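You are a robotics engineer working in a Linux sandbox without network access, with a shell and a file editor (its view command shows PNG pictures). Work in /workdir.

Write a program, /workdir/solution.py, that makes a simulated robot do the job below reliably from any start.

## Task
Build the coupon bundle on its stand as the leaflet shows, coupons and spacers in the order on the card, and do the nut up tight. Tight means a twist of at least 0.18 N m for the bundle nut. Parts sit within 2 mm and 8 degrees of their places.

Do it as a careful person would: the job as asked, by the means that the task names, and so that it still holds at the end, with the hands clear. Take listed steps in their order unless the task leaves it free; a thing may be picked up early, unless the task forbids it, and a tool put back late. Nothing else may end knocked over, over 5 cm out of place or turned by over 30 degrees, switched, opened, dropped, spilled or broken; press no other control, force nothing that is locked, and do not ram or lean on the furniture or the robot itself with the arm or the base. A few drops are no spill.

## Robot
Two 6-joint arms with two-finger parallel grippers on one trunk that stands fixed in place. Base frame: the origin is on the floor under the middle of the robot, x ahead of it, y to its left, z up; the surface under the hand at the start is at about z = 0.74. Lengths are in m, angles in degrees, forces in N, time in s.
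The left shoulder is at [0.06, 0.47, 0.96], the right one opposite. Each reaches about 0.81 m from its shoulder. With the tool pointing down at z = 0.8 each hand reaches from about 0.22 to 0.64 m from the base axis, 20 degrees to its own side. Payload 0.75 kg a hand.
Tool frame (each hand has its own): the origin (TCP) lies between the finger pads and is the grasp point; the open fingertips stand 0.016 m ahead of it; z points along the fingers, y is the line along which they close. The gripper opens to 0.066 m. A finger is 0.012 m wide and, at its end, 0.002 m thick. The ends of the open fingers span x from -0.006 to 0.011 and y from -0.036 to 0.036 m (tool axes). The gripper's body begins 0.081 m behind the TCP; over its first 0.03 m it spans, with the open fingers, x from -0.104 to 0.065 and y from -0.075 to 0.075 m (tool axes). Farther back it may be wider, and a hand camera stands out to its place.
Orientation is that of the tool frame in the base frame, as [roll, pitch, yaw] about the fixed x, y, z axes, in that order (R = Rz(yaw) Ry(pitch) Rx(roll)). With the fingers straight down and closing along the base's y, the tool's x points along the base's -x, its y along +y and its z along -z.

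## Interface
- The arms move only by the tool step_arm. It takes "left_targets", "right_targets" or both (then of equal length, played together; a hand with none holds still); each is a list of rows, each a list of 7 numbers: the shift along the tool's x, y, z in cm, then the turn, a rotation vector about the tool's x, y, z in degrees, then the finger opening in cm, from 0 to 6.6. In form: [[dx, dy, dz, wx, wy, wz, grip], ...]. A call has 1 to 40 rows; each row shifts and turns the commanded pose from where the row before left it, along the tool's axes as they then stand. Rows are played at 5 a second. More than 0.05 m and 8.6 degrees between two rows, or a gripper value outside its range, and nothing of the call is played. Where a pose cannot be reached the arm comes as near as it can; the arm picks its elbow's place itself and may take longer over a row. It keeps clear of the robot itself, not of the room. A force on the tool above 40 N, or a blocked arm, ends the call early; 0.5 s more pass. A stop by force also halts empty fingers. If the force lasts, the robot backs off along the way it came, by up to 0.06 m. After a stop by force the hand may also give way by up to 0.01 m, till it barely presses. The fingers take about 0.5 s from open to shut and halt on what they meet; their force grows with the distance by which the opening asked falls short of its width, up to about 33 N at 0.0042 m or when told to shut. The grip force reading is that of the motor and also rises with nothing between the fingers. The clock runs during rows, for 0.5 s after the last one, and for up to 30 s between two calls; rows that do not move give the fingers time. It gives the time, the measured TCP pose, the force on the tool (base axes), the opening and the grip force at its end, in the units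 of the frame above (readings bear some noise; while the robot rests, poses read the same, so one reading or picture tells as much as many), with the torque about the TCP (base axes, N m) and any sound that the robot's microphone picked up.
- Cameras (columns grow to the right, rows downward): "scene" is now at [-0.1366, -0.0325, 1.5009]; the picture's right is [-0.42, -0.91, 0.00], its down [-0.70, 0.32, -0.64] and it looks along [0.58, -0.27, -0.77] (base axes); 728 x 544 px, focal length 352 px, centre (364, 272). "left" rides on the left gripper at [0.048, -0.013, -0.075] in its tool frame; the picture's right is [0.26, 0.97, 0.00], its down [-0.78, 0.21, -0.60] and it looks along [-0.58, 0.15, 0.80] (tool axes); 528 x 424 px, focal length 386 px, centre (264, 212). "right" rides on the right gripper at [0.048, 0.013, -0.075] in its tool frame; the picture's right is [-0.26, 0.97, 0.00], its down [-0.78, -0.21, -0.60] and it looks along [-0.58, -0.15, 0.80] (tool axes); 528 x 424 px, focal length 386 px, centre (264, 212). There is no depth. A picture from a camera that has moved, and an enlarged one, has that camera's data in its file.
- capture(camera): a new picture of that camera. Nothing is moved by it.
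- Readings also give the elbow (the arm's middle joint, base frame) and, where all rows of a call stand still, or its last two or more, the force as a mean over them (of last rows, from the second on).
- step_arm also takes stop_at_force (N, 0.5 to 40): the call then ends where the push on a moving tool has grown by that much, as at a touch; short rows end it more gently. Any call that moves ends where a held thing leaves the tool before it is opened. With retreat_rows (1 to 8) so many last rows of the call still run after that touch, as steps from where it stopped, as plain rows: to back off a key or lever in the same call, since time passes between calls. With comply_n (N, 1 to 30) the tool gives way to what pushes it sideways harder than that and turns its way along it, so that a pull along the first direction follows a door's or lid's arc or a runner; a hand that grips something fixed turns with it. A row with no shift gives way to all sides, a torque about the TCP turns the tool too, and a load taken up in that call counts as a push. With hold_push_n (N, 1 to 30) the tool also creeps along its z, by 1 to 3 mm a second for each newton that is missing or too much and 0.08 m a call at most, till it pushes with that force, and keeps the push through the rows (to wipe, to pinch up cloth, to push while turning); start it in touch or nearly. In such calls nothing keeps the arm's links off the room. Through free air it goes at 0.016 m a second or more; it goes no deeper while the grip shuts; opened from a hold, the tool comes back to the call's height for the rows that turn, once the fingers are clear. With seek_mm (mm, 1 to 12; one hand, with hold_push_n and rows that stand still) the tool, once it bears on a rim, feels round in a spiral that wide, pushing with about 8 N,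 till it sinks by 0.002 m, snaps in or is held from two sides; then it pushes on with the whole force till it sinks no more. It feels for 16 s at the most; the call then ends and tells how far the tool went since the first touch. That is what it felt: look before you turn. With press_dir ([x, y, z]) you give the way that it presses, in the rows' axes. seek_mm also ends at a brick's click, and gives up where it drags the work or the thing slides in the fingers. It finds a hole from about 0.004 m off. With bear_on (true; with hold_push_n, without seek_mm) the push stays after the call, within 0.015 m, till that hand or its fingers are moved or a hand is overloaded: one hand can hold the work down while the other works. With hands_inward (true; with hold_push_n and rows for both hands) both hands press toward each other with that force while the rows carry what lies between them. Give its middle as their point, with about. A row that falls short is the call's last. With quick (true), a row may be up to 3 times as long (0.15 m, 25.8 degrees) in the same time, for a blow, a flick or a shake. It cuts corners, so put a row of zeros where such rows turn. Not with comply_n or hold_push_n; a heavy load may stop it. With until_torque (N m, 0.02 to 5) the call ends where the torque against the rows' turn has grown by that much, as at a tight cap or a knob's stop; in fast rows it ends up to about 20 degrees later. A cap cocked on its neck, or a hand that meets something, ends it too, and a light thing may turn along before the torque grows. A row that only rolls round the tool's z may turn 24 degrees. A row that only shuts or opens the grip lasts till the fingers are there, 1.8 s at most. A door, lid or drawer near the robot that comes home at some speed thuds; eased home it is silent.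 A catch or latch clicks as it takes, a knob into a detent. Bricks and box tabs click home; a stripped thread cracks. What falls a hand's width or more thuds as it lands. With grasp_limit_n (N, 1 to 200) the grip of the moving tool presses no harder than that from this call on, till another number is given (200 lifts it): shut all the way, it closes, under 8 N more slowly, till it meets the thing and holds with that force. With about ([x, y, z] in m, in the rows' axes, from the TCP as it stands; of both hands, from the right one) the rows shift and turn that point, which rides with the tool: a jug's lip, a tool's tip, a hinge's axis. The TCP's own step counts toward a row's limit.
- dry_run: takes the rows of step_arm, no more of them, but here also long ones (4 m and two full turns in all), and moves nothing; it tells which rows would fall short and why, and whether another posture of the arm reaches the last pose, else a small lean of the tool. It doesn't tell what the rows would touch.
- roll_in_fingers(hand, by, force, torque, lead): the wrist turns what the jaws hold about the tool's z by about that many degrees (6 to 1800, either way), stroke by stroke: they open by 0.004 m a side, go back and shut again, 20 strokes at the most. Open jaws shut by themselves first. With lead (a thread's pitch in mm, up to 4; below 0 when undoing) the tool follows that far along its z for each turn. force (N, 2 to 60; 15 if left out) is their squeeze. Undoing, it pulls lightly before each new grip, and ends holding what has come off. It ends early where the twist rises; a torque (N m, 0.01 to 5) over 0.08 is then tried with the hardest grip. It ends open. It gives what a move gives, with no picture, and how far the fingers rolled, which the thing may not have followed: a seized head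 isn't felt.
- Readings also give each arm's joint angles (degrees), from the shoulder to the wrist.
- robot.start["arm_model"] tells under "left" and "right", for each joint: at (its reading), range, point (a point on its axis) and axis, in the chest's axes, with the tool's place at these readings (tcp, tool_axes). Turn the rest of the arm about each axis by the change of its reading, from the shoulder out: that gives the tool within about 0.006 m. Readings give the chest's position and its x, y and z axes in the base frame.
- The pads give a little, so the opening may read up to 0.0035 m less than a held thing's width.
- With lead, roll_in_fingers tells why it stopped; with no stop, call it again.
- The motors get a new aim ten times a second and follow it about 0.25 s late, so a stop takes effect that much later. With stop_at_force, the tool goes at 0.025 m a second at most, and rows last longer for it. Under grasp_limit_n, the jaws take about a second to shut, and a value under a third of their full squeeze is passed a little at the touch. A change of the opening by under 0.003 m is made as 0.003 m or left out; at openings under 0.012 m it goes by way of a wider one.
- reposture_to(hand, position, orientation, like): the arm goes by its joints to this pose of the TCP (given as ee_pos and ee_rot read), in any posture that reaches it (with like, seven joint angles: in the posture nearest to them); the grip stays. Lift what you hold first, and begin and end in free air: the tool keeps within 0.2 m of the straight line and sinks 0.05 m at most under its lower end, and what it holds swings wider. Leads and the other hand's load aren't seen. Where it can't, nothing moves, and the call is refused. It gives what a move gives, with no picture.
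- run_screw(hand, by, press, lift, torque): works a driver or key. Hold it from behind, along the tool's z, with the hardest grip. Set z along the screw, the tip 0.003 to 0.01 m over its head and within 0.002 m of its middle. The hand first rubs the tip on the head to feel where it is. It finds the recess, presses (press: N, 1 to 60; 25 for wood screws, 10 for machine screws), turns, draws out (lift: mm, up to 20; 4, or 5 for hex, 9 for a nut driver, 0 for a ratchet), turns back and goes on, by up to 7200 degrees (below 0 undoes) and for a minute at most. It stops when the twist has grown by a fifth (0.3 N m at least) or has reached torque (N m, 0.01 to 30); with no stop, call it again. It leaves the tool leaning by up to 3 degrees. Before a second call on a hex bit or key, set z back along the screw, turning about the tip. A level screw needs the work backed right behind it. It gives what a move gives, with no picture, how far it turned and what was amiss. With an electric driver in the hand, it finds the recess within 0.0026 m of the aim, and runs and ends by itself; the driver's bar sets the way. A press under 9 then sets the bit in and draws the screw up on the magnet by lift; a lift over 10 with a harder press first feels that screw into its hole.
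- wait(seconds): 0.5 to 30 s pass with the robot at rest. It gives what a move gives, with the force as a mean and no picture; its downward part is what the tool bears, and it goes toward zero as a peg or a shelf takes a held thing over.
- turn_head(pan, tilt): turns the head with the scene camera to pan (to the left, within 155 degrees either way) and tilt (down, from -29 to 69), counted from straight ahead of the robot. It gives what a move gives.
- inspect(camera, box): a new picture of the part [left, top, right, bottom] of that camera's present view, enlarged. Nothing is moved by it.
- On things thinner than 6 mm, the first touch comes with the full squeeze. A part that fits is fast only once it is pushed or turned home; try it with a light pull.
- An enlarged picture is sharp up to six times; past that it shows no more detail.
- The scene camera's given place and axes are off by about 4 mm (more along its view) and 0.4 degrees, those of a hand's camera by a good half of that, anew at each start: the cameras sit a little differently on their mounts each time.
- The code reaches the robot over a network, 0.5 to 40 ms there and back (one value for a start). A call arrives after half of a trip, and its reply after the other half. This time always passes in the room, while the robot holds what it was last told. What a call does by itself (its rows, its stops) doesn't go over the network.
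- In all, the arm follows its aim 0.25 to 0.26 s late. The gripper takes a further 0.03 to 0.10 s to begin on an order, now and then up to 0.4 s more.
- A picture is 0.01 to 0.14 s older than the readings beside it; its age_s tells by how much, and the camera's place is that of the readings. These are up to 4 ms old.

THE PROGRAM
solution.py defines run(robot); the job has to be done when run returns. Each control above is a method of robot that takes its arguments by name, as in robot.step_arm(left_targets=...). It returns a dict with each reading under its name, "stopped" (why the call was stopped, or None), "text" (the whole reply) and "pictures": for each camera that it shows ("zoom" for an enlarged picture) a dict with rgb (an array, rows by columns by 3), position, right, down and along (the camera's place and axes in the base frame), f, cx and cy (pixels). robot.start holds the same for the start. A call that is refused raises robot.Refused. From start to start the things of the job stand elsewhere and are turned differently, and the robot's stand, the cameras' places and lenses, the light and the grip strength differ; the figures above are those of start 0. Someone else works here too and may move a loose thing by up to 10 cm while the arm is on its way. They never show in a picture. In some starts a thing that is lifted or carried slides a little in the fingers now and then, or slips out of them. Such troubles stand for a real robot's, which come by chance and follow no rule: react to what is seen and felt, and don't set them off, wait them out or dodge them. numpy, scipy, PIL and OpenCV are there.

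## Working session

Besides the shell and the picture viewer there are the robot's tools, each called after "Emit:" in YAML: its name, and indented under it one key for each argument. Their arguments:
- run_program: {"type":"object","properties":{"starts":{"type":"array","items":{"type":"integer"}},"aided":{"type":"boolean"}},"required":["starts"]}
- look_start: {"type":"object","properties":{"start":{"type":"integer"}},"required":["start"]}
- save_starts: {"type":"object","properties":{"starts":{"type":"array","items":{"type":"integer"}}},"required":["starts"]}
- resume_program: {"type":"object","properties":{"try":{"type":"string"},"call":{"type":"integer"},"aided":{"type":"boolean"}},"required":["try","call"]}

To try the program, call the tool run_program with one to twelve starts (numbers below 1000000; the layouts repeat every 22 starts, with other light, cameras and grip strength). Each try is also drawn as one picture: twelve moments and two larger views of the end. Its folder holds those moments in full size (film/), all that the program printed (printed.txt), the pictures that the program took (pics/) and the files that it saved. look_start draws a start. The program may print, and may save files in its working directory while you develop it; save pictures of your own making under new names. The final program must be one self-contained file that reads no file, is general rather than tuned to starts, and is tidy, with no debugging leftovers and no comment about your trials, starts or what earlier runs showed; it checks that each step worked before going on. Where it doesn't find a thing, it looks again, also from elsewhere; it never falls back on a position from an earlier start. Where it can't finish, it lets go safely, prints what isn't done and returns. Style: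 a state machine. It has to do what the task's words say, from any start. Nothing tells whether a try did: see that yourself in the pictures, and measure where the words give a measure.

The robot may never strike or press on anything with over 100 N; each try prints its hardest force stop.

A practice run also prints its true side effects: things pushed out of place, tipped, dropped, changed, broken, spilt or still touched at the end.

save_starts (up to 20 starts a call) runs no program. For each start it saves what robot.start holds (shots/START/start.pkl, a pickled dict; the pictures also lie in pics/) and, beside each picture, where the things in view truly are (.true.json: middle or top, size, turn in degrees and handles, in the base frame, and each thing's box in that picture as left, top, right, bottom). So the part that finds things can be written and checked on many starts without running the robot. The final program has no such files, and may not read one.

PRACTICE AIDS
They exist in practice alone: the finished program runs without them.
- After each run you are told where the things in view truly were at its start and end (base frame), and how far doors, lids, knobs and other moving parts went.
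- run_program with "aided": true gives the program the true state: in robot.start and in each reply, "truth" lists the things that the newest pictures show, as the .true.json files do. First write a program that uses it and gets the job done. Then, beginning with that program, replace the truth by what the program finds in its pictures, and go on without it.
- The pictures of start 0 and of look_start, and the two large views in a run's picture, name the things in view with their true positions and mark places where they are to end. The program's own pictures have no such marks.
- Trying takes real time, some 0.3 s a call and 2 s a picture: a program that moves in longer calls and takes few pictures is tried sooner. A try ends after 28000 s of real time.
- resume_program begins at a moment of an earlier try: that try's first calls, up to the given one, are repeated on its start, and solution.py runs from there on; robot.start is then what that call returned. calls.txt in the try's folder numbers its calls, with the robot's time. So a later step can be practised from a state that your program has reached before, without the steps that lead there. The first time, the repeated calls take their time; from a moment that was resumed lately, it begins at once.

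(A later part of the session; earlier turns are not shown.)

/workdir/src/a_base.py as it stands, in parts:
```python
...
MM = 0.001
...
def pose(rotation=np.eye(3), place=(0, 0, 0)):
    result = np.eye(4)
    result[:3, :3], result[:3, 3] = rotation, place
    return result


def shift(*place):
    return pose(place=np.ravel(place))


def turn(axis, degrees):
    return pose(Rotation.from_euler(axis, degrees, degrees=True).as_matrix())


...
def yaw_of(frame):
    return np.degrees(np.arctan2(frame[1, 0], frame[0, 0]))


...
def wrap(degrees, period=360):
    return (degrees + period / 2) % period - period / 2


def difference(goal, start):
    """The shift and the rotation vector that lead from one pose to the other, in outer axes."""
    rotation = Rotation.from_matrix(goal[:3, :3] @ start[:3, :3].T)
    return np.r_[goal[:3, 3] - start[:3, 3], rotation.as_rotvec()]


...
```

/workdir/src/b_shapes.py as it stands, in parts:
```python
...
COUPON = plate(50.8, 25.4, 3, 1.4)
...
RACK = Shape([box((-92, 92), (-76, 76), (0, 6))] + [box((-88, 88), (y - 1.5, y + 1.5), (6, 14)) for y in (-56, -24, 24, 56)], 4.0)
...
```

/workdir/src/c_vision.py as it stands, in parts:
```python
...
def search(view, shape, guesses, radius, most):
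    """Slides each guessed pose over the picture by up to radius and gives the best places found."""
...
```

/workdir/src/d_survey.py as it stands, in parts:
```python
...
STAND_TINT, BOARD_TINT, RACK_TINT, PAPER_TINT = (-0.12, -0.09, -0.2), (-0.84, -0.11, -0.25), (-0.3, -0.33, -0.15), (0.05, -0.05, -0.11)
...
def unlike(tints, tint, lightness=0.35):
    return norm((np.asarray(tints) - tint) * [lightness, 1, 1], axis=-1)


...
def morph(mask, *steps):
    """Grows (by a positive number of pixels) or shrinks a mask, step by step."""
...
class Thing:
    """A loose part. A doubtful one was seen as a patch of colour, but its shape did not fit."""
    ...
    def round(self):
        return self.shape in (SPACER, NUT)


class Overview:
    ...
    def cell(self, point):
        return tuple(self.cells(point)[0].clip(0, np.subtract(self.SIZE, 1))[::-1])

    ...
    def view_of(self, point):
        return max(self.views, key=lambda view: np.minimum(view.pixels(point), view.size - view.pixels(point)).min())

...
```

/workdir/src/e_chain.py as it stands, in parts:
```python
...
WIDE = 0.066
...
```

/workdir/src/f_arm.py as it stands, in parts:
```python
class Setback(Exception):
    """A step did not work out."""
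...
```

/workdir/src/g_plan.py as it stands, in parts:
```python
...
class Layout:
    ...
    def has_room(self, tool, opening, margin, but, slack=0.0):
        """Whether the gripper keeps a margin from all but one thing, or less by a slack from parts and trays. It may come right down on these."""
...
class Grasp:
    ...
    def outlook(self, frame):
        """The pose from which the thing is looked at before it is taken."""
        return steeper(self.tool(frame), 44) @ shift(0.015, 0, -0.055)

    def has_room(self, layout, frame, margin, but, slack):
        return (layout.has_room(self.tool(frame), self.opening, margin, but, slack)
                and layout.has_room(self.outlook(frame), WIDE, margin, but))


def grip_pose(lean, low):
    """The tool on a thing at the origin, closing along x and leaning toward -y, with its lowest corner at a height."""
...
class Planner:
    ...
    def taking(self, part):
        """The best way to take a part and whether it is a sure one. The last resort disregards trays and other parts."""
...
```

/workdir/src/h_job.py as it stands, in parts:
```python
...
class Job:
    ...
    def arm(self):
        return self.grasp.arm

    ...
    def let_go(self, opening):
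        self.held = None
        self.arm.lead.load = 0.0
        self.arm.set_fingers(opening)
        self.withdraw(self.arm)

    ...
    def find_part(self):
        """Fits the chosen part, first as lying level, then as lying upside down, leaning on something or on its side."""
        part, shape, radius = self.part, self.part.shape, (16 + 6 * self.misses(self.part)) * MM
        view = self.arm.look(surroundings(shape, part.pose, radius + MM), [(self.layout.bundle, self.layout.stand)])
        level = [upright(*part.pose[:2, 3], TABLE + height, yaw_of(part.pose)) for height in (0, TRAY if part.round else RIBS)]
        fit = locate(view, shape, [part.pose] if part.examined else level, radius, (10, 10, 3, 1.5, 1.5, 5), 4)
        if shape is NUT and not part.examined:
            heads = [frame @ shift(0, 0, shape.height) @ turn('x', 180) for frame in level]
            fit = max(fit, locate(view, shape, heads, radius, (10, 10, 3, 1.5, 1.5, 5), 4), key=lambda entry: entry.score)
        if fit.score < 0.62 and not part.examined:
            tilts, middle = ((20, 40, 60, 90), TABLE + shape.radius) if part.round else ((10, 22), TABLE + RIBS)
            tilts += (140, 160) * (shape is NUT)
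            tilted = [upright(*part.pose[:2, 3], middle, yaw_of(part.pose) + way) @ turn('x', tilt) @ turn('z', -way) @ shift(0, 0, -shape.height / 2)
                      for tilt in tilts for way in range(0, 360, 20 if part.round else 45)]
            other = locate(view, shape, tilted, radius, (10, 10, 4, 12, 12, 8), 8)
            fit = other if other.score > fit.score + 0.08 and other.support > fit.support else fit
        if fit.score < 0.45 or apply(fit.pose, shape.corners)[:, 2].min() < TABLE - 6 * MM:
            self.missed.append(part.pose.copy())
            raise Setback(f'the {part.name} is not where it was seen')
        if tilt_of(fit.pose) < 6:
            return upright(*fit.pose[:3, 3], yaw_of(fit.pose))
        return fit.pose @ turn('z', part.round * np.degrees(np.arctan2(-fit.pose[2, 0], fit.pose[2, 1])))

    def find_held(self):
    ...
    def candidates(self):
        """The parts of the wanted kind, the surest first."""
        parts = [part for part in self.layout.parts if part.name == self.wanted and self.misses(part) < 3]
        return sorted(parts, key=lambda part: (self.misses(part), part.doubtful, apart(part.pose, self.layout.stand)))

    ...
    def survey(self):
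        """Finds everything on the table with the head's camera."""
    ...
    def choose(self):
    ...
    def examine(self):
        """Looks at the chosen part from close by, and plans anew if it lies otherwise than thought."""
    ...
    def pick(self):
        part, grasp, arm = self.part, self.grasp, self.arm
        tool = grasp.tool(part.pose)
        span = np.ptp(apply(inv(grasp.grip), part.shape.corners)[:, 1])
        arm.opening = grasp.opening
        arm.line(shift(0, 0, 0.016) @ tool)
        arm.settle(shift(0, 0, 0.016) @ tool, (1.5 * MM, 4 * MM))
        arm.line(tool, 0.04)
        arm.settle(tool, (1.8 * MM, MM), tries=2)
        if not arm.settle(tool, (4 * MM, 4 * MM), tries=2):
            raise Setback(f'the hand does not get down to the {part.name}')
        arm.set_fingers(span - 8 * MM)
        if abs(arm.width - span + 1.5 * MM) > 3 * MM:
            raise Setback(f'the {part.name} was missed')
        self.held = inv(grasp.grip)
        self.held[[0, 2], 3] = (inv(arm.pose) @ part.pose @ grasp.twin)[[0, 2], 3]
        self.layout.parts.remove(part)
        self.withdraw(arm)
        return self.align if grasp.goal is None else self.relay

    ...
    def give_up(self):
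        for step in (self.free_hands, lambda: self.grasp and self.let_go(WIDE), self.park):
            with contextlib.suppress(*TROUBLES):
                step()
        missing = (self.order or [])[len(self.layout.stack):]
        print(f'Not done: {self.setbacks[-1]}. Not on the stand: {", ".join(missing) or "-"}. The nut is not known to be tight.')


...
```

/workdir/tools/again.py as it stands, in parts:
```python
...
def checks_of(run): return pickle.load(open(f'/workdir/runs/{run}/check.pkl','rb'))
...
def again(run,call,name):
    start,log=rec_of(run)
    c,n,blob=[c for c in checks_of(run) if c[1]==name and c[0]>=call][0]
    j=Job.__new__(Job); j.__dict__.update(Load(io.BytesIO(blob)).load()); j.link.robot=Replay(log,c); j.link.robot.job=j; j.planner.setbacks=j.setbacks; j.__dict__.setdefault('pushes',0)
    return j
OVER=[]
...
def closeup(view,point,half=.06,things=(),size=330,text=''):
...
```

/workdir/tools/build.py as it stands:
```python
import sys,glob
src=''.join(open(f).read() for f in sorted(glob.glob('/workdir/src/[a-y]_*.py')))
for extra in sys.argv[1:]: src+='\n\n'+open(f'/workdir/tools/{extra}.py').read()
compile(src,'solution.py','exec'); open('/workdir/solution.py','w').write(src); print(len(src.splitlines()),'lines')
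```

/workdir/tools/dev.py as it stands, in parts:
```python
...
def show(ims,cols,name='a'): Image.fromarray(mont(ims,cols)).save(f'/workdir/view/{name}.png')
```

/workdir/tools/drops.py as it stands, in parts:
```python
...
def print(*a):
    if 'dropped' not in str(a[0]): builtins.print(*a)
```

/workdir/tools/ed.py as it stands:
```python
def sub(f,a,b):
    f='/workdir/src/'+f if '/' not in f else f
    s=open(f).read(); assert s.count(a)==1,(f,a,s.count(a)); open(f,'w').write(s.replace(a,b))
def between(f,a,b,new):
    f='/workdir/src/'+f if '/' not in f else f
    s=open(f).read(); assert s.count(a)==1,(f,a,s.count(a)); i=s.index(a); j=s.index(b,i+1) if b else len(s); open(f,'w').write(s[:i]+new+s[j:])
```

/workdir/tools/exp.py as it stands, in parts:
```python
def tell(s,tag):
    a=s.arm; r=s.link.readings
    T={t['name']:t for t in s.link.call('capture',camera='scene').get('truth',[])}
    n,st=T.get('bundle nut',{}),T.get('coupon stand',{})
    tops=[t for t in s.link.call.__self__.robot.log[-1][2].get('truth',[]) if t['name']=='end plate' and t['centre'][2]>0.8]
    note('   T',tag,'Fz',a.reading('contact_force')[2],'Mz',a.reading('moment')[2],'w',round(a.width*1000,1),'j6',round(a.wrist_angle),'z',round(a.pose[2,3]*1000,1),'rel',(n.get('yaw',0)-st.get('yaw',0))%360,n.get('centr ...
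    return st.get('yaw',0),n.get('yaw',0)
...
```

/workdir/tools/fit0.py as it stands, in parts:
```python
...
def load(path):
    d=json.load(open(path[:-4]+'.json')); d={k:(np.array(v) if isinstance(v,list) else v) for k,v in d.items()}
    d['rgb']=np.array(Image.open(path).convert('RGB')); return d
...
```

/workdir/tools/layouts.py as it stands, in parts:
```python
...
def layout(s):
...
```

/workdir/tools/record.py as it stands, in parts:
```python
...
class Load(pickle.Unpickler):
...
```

View /workdir/view/a.png

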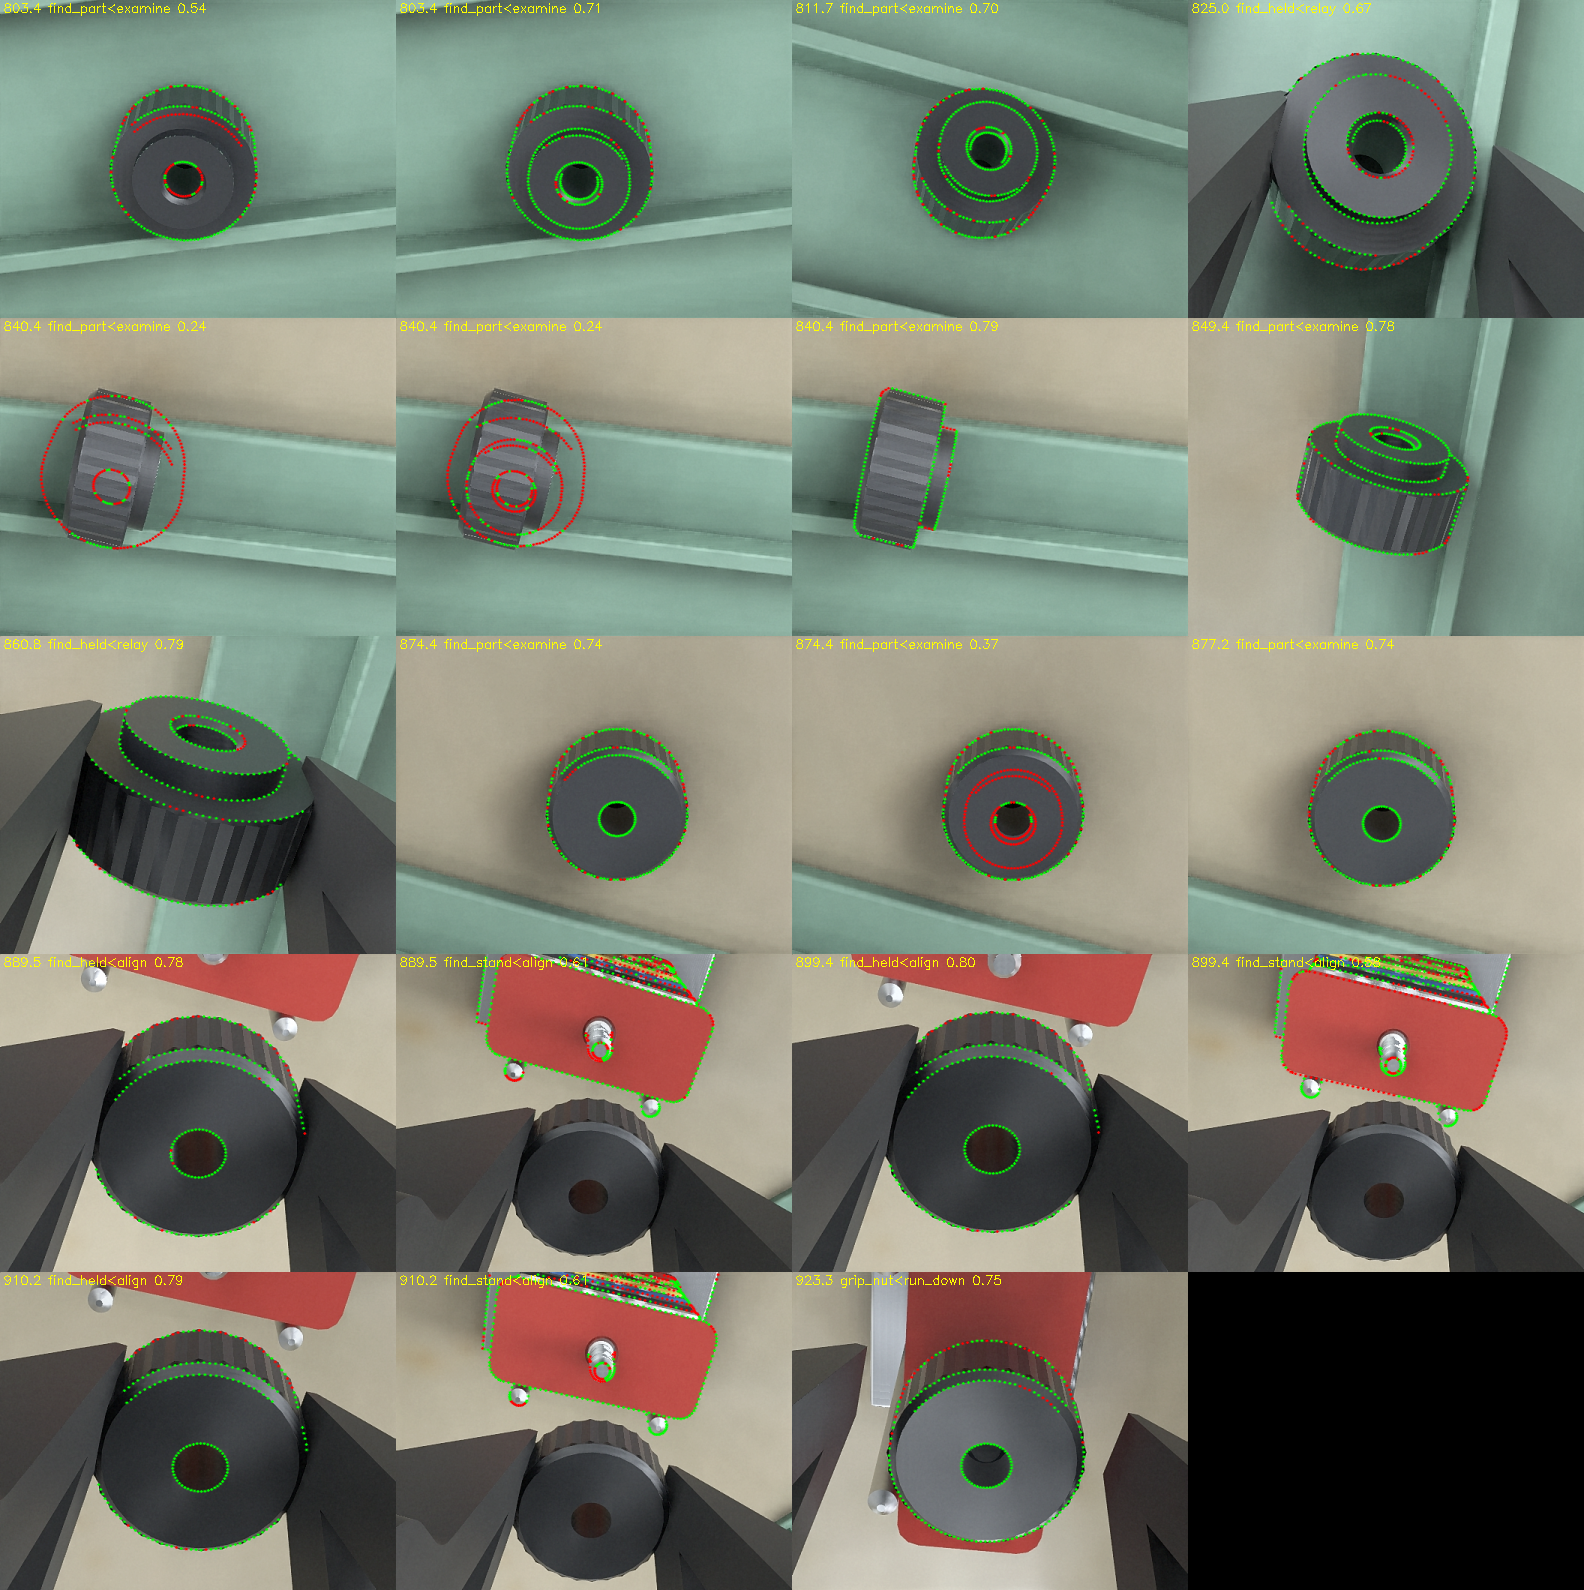

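```bash
cd /workdir; cat runs/0{28,29,30,31,32}_*/notes.txt | grep -E "fingers (left|right) [1-9]" | python3 -c "
import sys,collections,numpy as np
D=collections.defaultdict(list)
for l in sys.stdin:
    w=l.split(); D[float(w[-2])].append(float(w[-1]))
for k,v in sorted(D.items()):
    if len(v)>3: print(k,len(v),np.percentile(np.array(v)-k-8,[0,1,50,99,100]).round(1),sorted(np.round(np.array(v)-k-8,1).tolist())[-4:])"
python3 - <<'E'
import glob,re,collections
C=collections.Counter()
for f in glob.glob('/workdir/runs/03[02]_*/notes.txt'):
    part=None;n=0
    for l in open(f):
        m=re.search(r'examine (.*?) (left|right)',l)
        if m: part=m[1].split()[-1]; n=0
        if l.strip().endswith(' thread'): n+=1
        if l.strip().endswith((' lower',' start_nut')): C[part,n]+=1
        if l.strip().endswith(' nudge'): C[part,'nudge']+=1
print(sorted(C.items(),key=str))
E
```

```text
7.0 406 [-2.3 -2.1 -1.4 -0.9 -0.7] [-0.9, -0.9, -0.7, -0.7]
17.4 12 [-1.2 -1.2 -0.6 -0.4 -0.4] [-0.6, -0.6, -0.6, -0.4]
18.1 66 [-3.1 -3.1 -2.3 -1.2 -1.2] [-1.3, -1.3, -1.2, -1.2]
42.8 351 [-1.3 -1.3 -1.2 -0.8 -0.6] [-0.7, -0.7, -0.6, -0.6]
50.0 112 [-1.4 -1.4 -1.1 -1.  -1. ] [-1.0, -1.0, -1.0, -1.0]
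[(('coupon', 1), 123), (('coupon', 2), 8), (('coupon', 3), 3), (('nut', 1), 17), (('nut', 2), 2), (('nut', 3), 2), (('plate', 1), 43), (('plate', 2), 2), (('spacer', 'nudge'), 2), (('spacer', 1), 144), (('spacer', 2), 11), (('spacer', 3), 1)]
```

```bash
cd /workdir; python3 - <<'E'
exec(open('tools/ed.py').read())
sub('g_plan.py','''    def has_room(self, layout, frame, margin, but, slack):
        return (layout.has_room(self.tool(frame), self.opening, margin, but, slack)
                and layout.has_room(self.outlook(frame), WIDE, margin, but))
''','''    def has_room(self, layout, frame, margin, but, slack):
        """Whether there is room for the hand to look, to come down and to close."""
        tool = self.tool(frame)
        return (layout.has_room(tool, self.opening, margin, but, slack) and layout.has_room(self.outlook(frame), WIDE, margin, but)
                and all(layout.has_room(tool, self.opening - way * MM, 2 * MM, but, slack / 3) for way in (7, 14)))
''')
sub('h_job.py','''        if abs(arm.width - span + 1.5 * MM) > 3 * MM:
            raise Setback(f'the {part.name} was missed')
''','''        if not -4.5 * MM < arm.width - span < 0.5 * MM:
            raise Setback(f'the {part.name} was missed, or gripped with something else')
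''')
sub('h_job.py','for step in (self.free_hands, lambda: self.grasp and self.let_go(WIDE), self.park):','for step in (self.free_hands, self.free_hands, lambda: self.grasp and self.let_go(WIDE), self.park):')
E
cat > /tmp/v.py <<'E'
exec(open('/workdir/tools/again.py').read())
for c in (14,28):
    j=again('036_start87',c,'choose'); p=j.candidates()[0]; tell(j,p); g,_=j.planner.taking(p)
    rack=[f for s,f in j.layout.trays if s is RACK][0]; print((inv(rack)@g.tool(p.pose))[:3].round(3))
# plans of normal tries: old choice against new
for run in sorted(glob.glob('/workdir/runs/032_*')):
    run=os.path.basename(run); C=checks_of(run); out=[]; t=time.time()
    for (c,n,b),(c2,n2,b2) in zip(C,C[1:]):
        if n=='choose' and n2=='examine':
            j=again(run,c,'choose'); old=Load(io.BytesIO(b2)).load()
            if j.setbacks: continue
            if Load(io.BytesIO(b)).load()['layout'].parts and any(p.examined for p in j.candidates()): continue
            j.choose(); a,o=j.grasp,old['grasp']
            same=a.arm.side==o.arm.side and np.allclose(a.twin@a.grip,o.twin@o.grip) and (a.goal is None)==(o.goal is None)
            out.append('.' if same else f'[{j.part.name} {o.cost:.1f}>{a.cost:.1f} {o.goal is not None} {a.goal is not None} {j.part.doubtful}]')
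    print(run,''.join(out),round(time.time()-t),flush=True)
E
timeout 570 python3 /tmp/v.py
```

```text
nut [0.451 0.178 0.762] tilt 179 left True lean 135 tool tilt 45 cost 12.4 goal [0.31  0.24  0.753] 82 tool 53 1.3 s
[[ 0.005 -1.     0.018  0.008]
 [-0.707 -0.016 -0.707  0.004]
 [ 0.707 -0.009 -0.707  0.021]]
nut [0.305 0.234 0.759] tilt 90 left True lean 90 tool tilt 0 cost 7.4 goal [0.31  0.28  0.745] 37 tool 53 2.4 s
[[ 0.83  -0.558  0.003  0.035]
 [-0.558 -0.83  -0.002  0.147]
 [ 0.003 -0.    -1.     0.031]]
032_start220 ................. 8
032_start221 ................ 5
032_start222 ................. 5
032_start223 ................. 5
032_start224 .................... 8
032_start225 ...... 2
032_start226 ................ 5
032_start227 ................ 5
032_start228 ............... 5
032_start229 .............[white spacer 2.4>2.6 False False True].. 8
032_start230 ................ 4
032_start231 ................ 4
```

```bash
cd /workdir; cat > /tmp/v.py <<'E'
exec(open('/workdir/tools/again.py').read())
for run in ['036_start87','034_start109']+[os.path.basename(r) for r in sorted(glob.glob('/workdir/runs/032_*'))]:
    out=[]
    for c,n,b in checks_of(run):
        if n in('choose',):
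            L=Load(io.BytesIO(b)).load()['layout']
            r=[round(wrap(yaw_of(f),180)) for s,f in L.trays if s is RACK]; cp=[round(wrap(yaw_of(p.pose)+90,180)) for p in L.parts if p.shape is COUPON][:1]
            if not out or out[-1][0]!=r: out.append((r,cp))
    print(run,out)
j=again('036_start87',0,'survey'); j.survey(); o=OVER[-1]; ims=[]
s,f=[t for t in j.layout.trays if t[0] is RACK][0]; f=shift(*-j.bias,0)@f; print(f)
ims.append(closeup(o.view_of(f[:3,3]),f[:3,3],.15,[Thing('rack',RACK,f)],600))
green = morph((unlike(o.tints, RACK_TINT, 0.1) < 0.12) & ~o.beyond, -1, 21, -20); u,v=o.cell(f[:3,3])
m=np.dstack([unlike(o.tints, RACK_TINT, 0.1) < 0.12,green,o.beyond])[u-150:u+150,v-150:v+150]
ims.append(cv2.resize(np.uint8(255*m).transpose(1,0,2)[::-1,::-1].copy(),(600,600))); show(ims,2)
E
python3 /tmp/v.py
```

```text
036_start87 [([81], [])]
034_start109 [([82], [82])]
032_start220 [([70], [70])]
032_start221 [([86], [86])]
032_start222 [([84], [84])]
032_start223 [([-53], [-53])]
032_start224 [([-84], [-84]), ([-85], [-82]), ([-84], [-85])]
032_start225 [([-83], [-83])]
032_start226 [([-81], [-81])]
032_start227 [([-79], [-79])]
032_start228 [([79], [79])]
032_start229 [([-78], [-77])]
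032_start230 [([86], [86])]
032_start231 [([68], [69])]
[[ 0.164 -0.986  0.     0.448]
 [ 0.986  0.164  0.     0.174]
 [ 0.     0.     1.     0.74 ]
 [ 0.     0.     0.     1.   ]]
```

View /workdir/view/a.png

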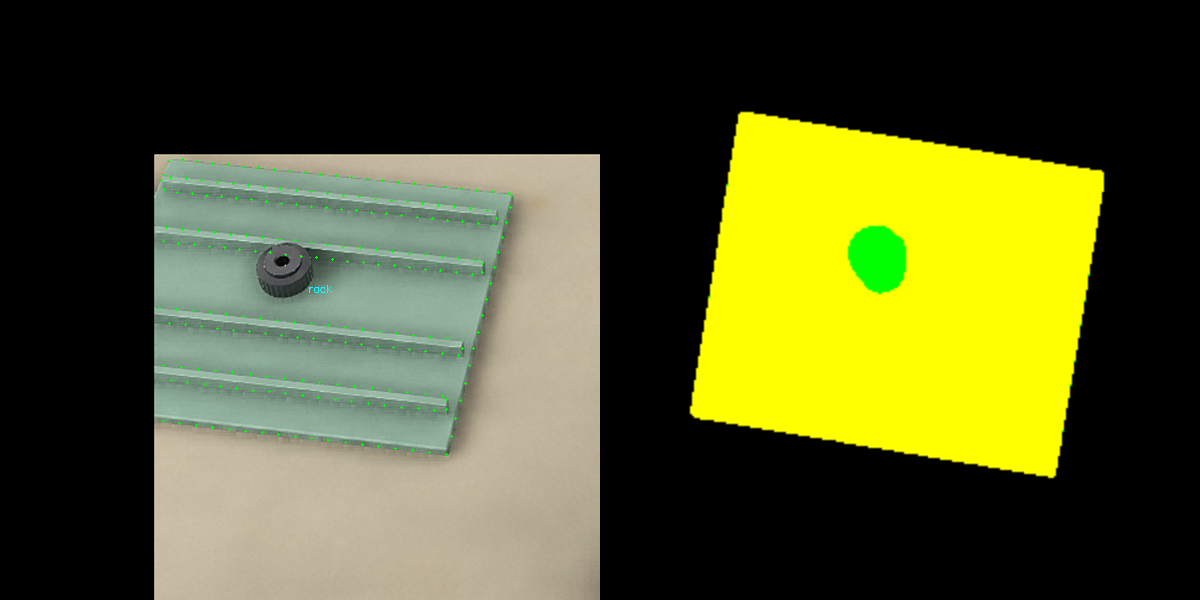

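```bash
cd /workdir; python3 - <<'E'
exec(open('tools/ed.py').read())
sub('h_job.py','''        return fit.pose @ turn('z', part.round * np.degrees(np.arctan2(-fit.pose[2, 0], fit.pose[2, 1])))
''','''        if part.round and not part.examined:
            return fit.pose @ turn('z', np.degrees(np.arctan2(-fit.pose[2, 0], fit.pose[2, 1])))
        return fit.pose
''')
E
cat > /tmp/v.py <<'E'
exec(open('/workdir/tools/again.py').read())
j=again('036_start87',14,'examine'); a=j.grasp.tool(j.part.pose); j.examine(); print(difference(j.grasp.tool(j.part.pose),a)*np.repeat([1000,57.3],3))
E
python3 /tmp/v.py; python3 tools/build.py record
```

```text
[-0.811  1.683 -0.23  -0.428  0.384 -0.046]
2029 lines
```

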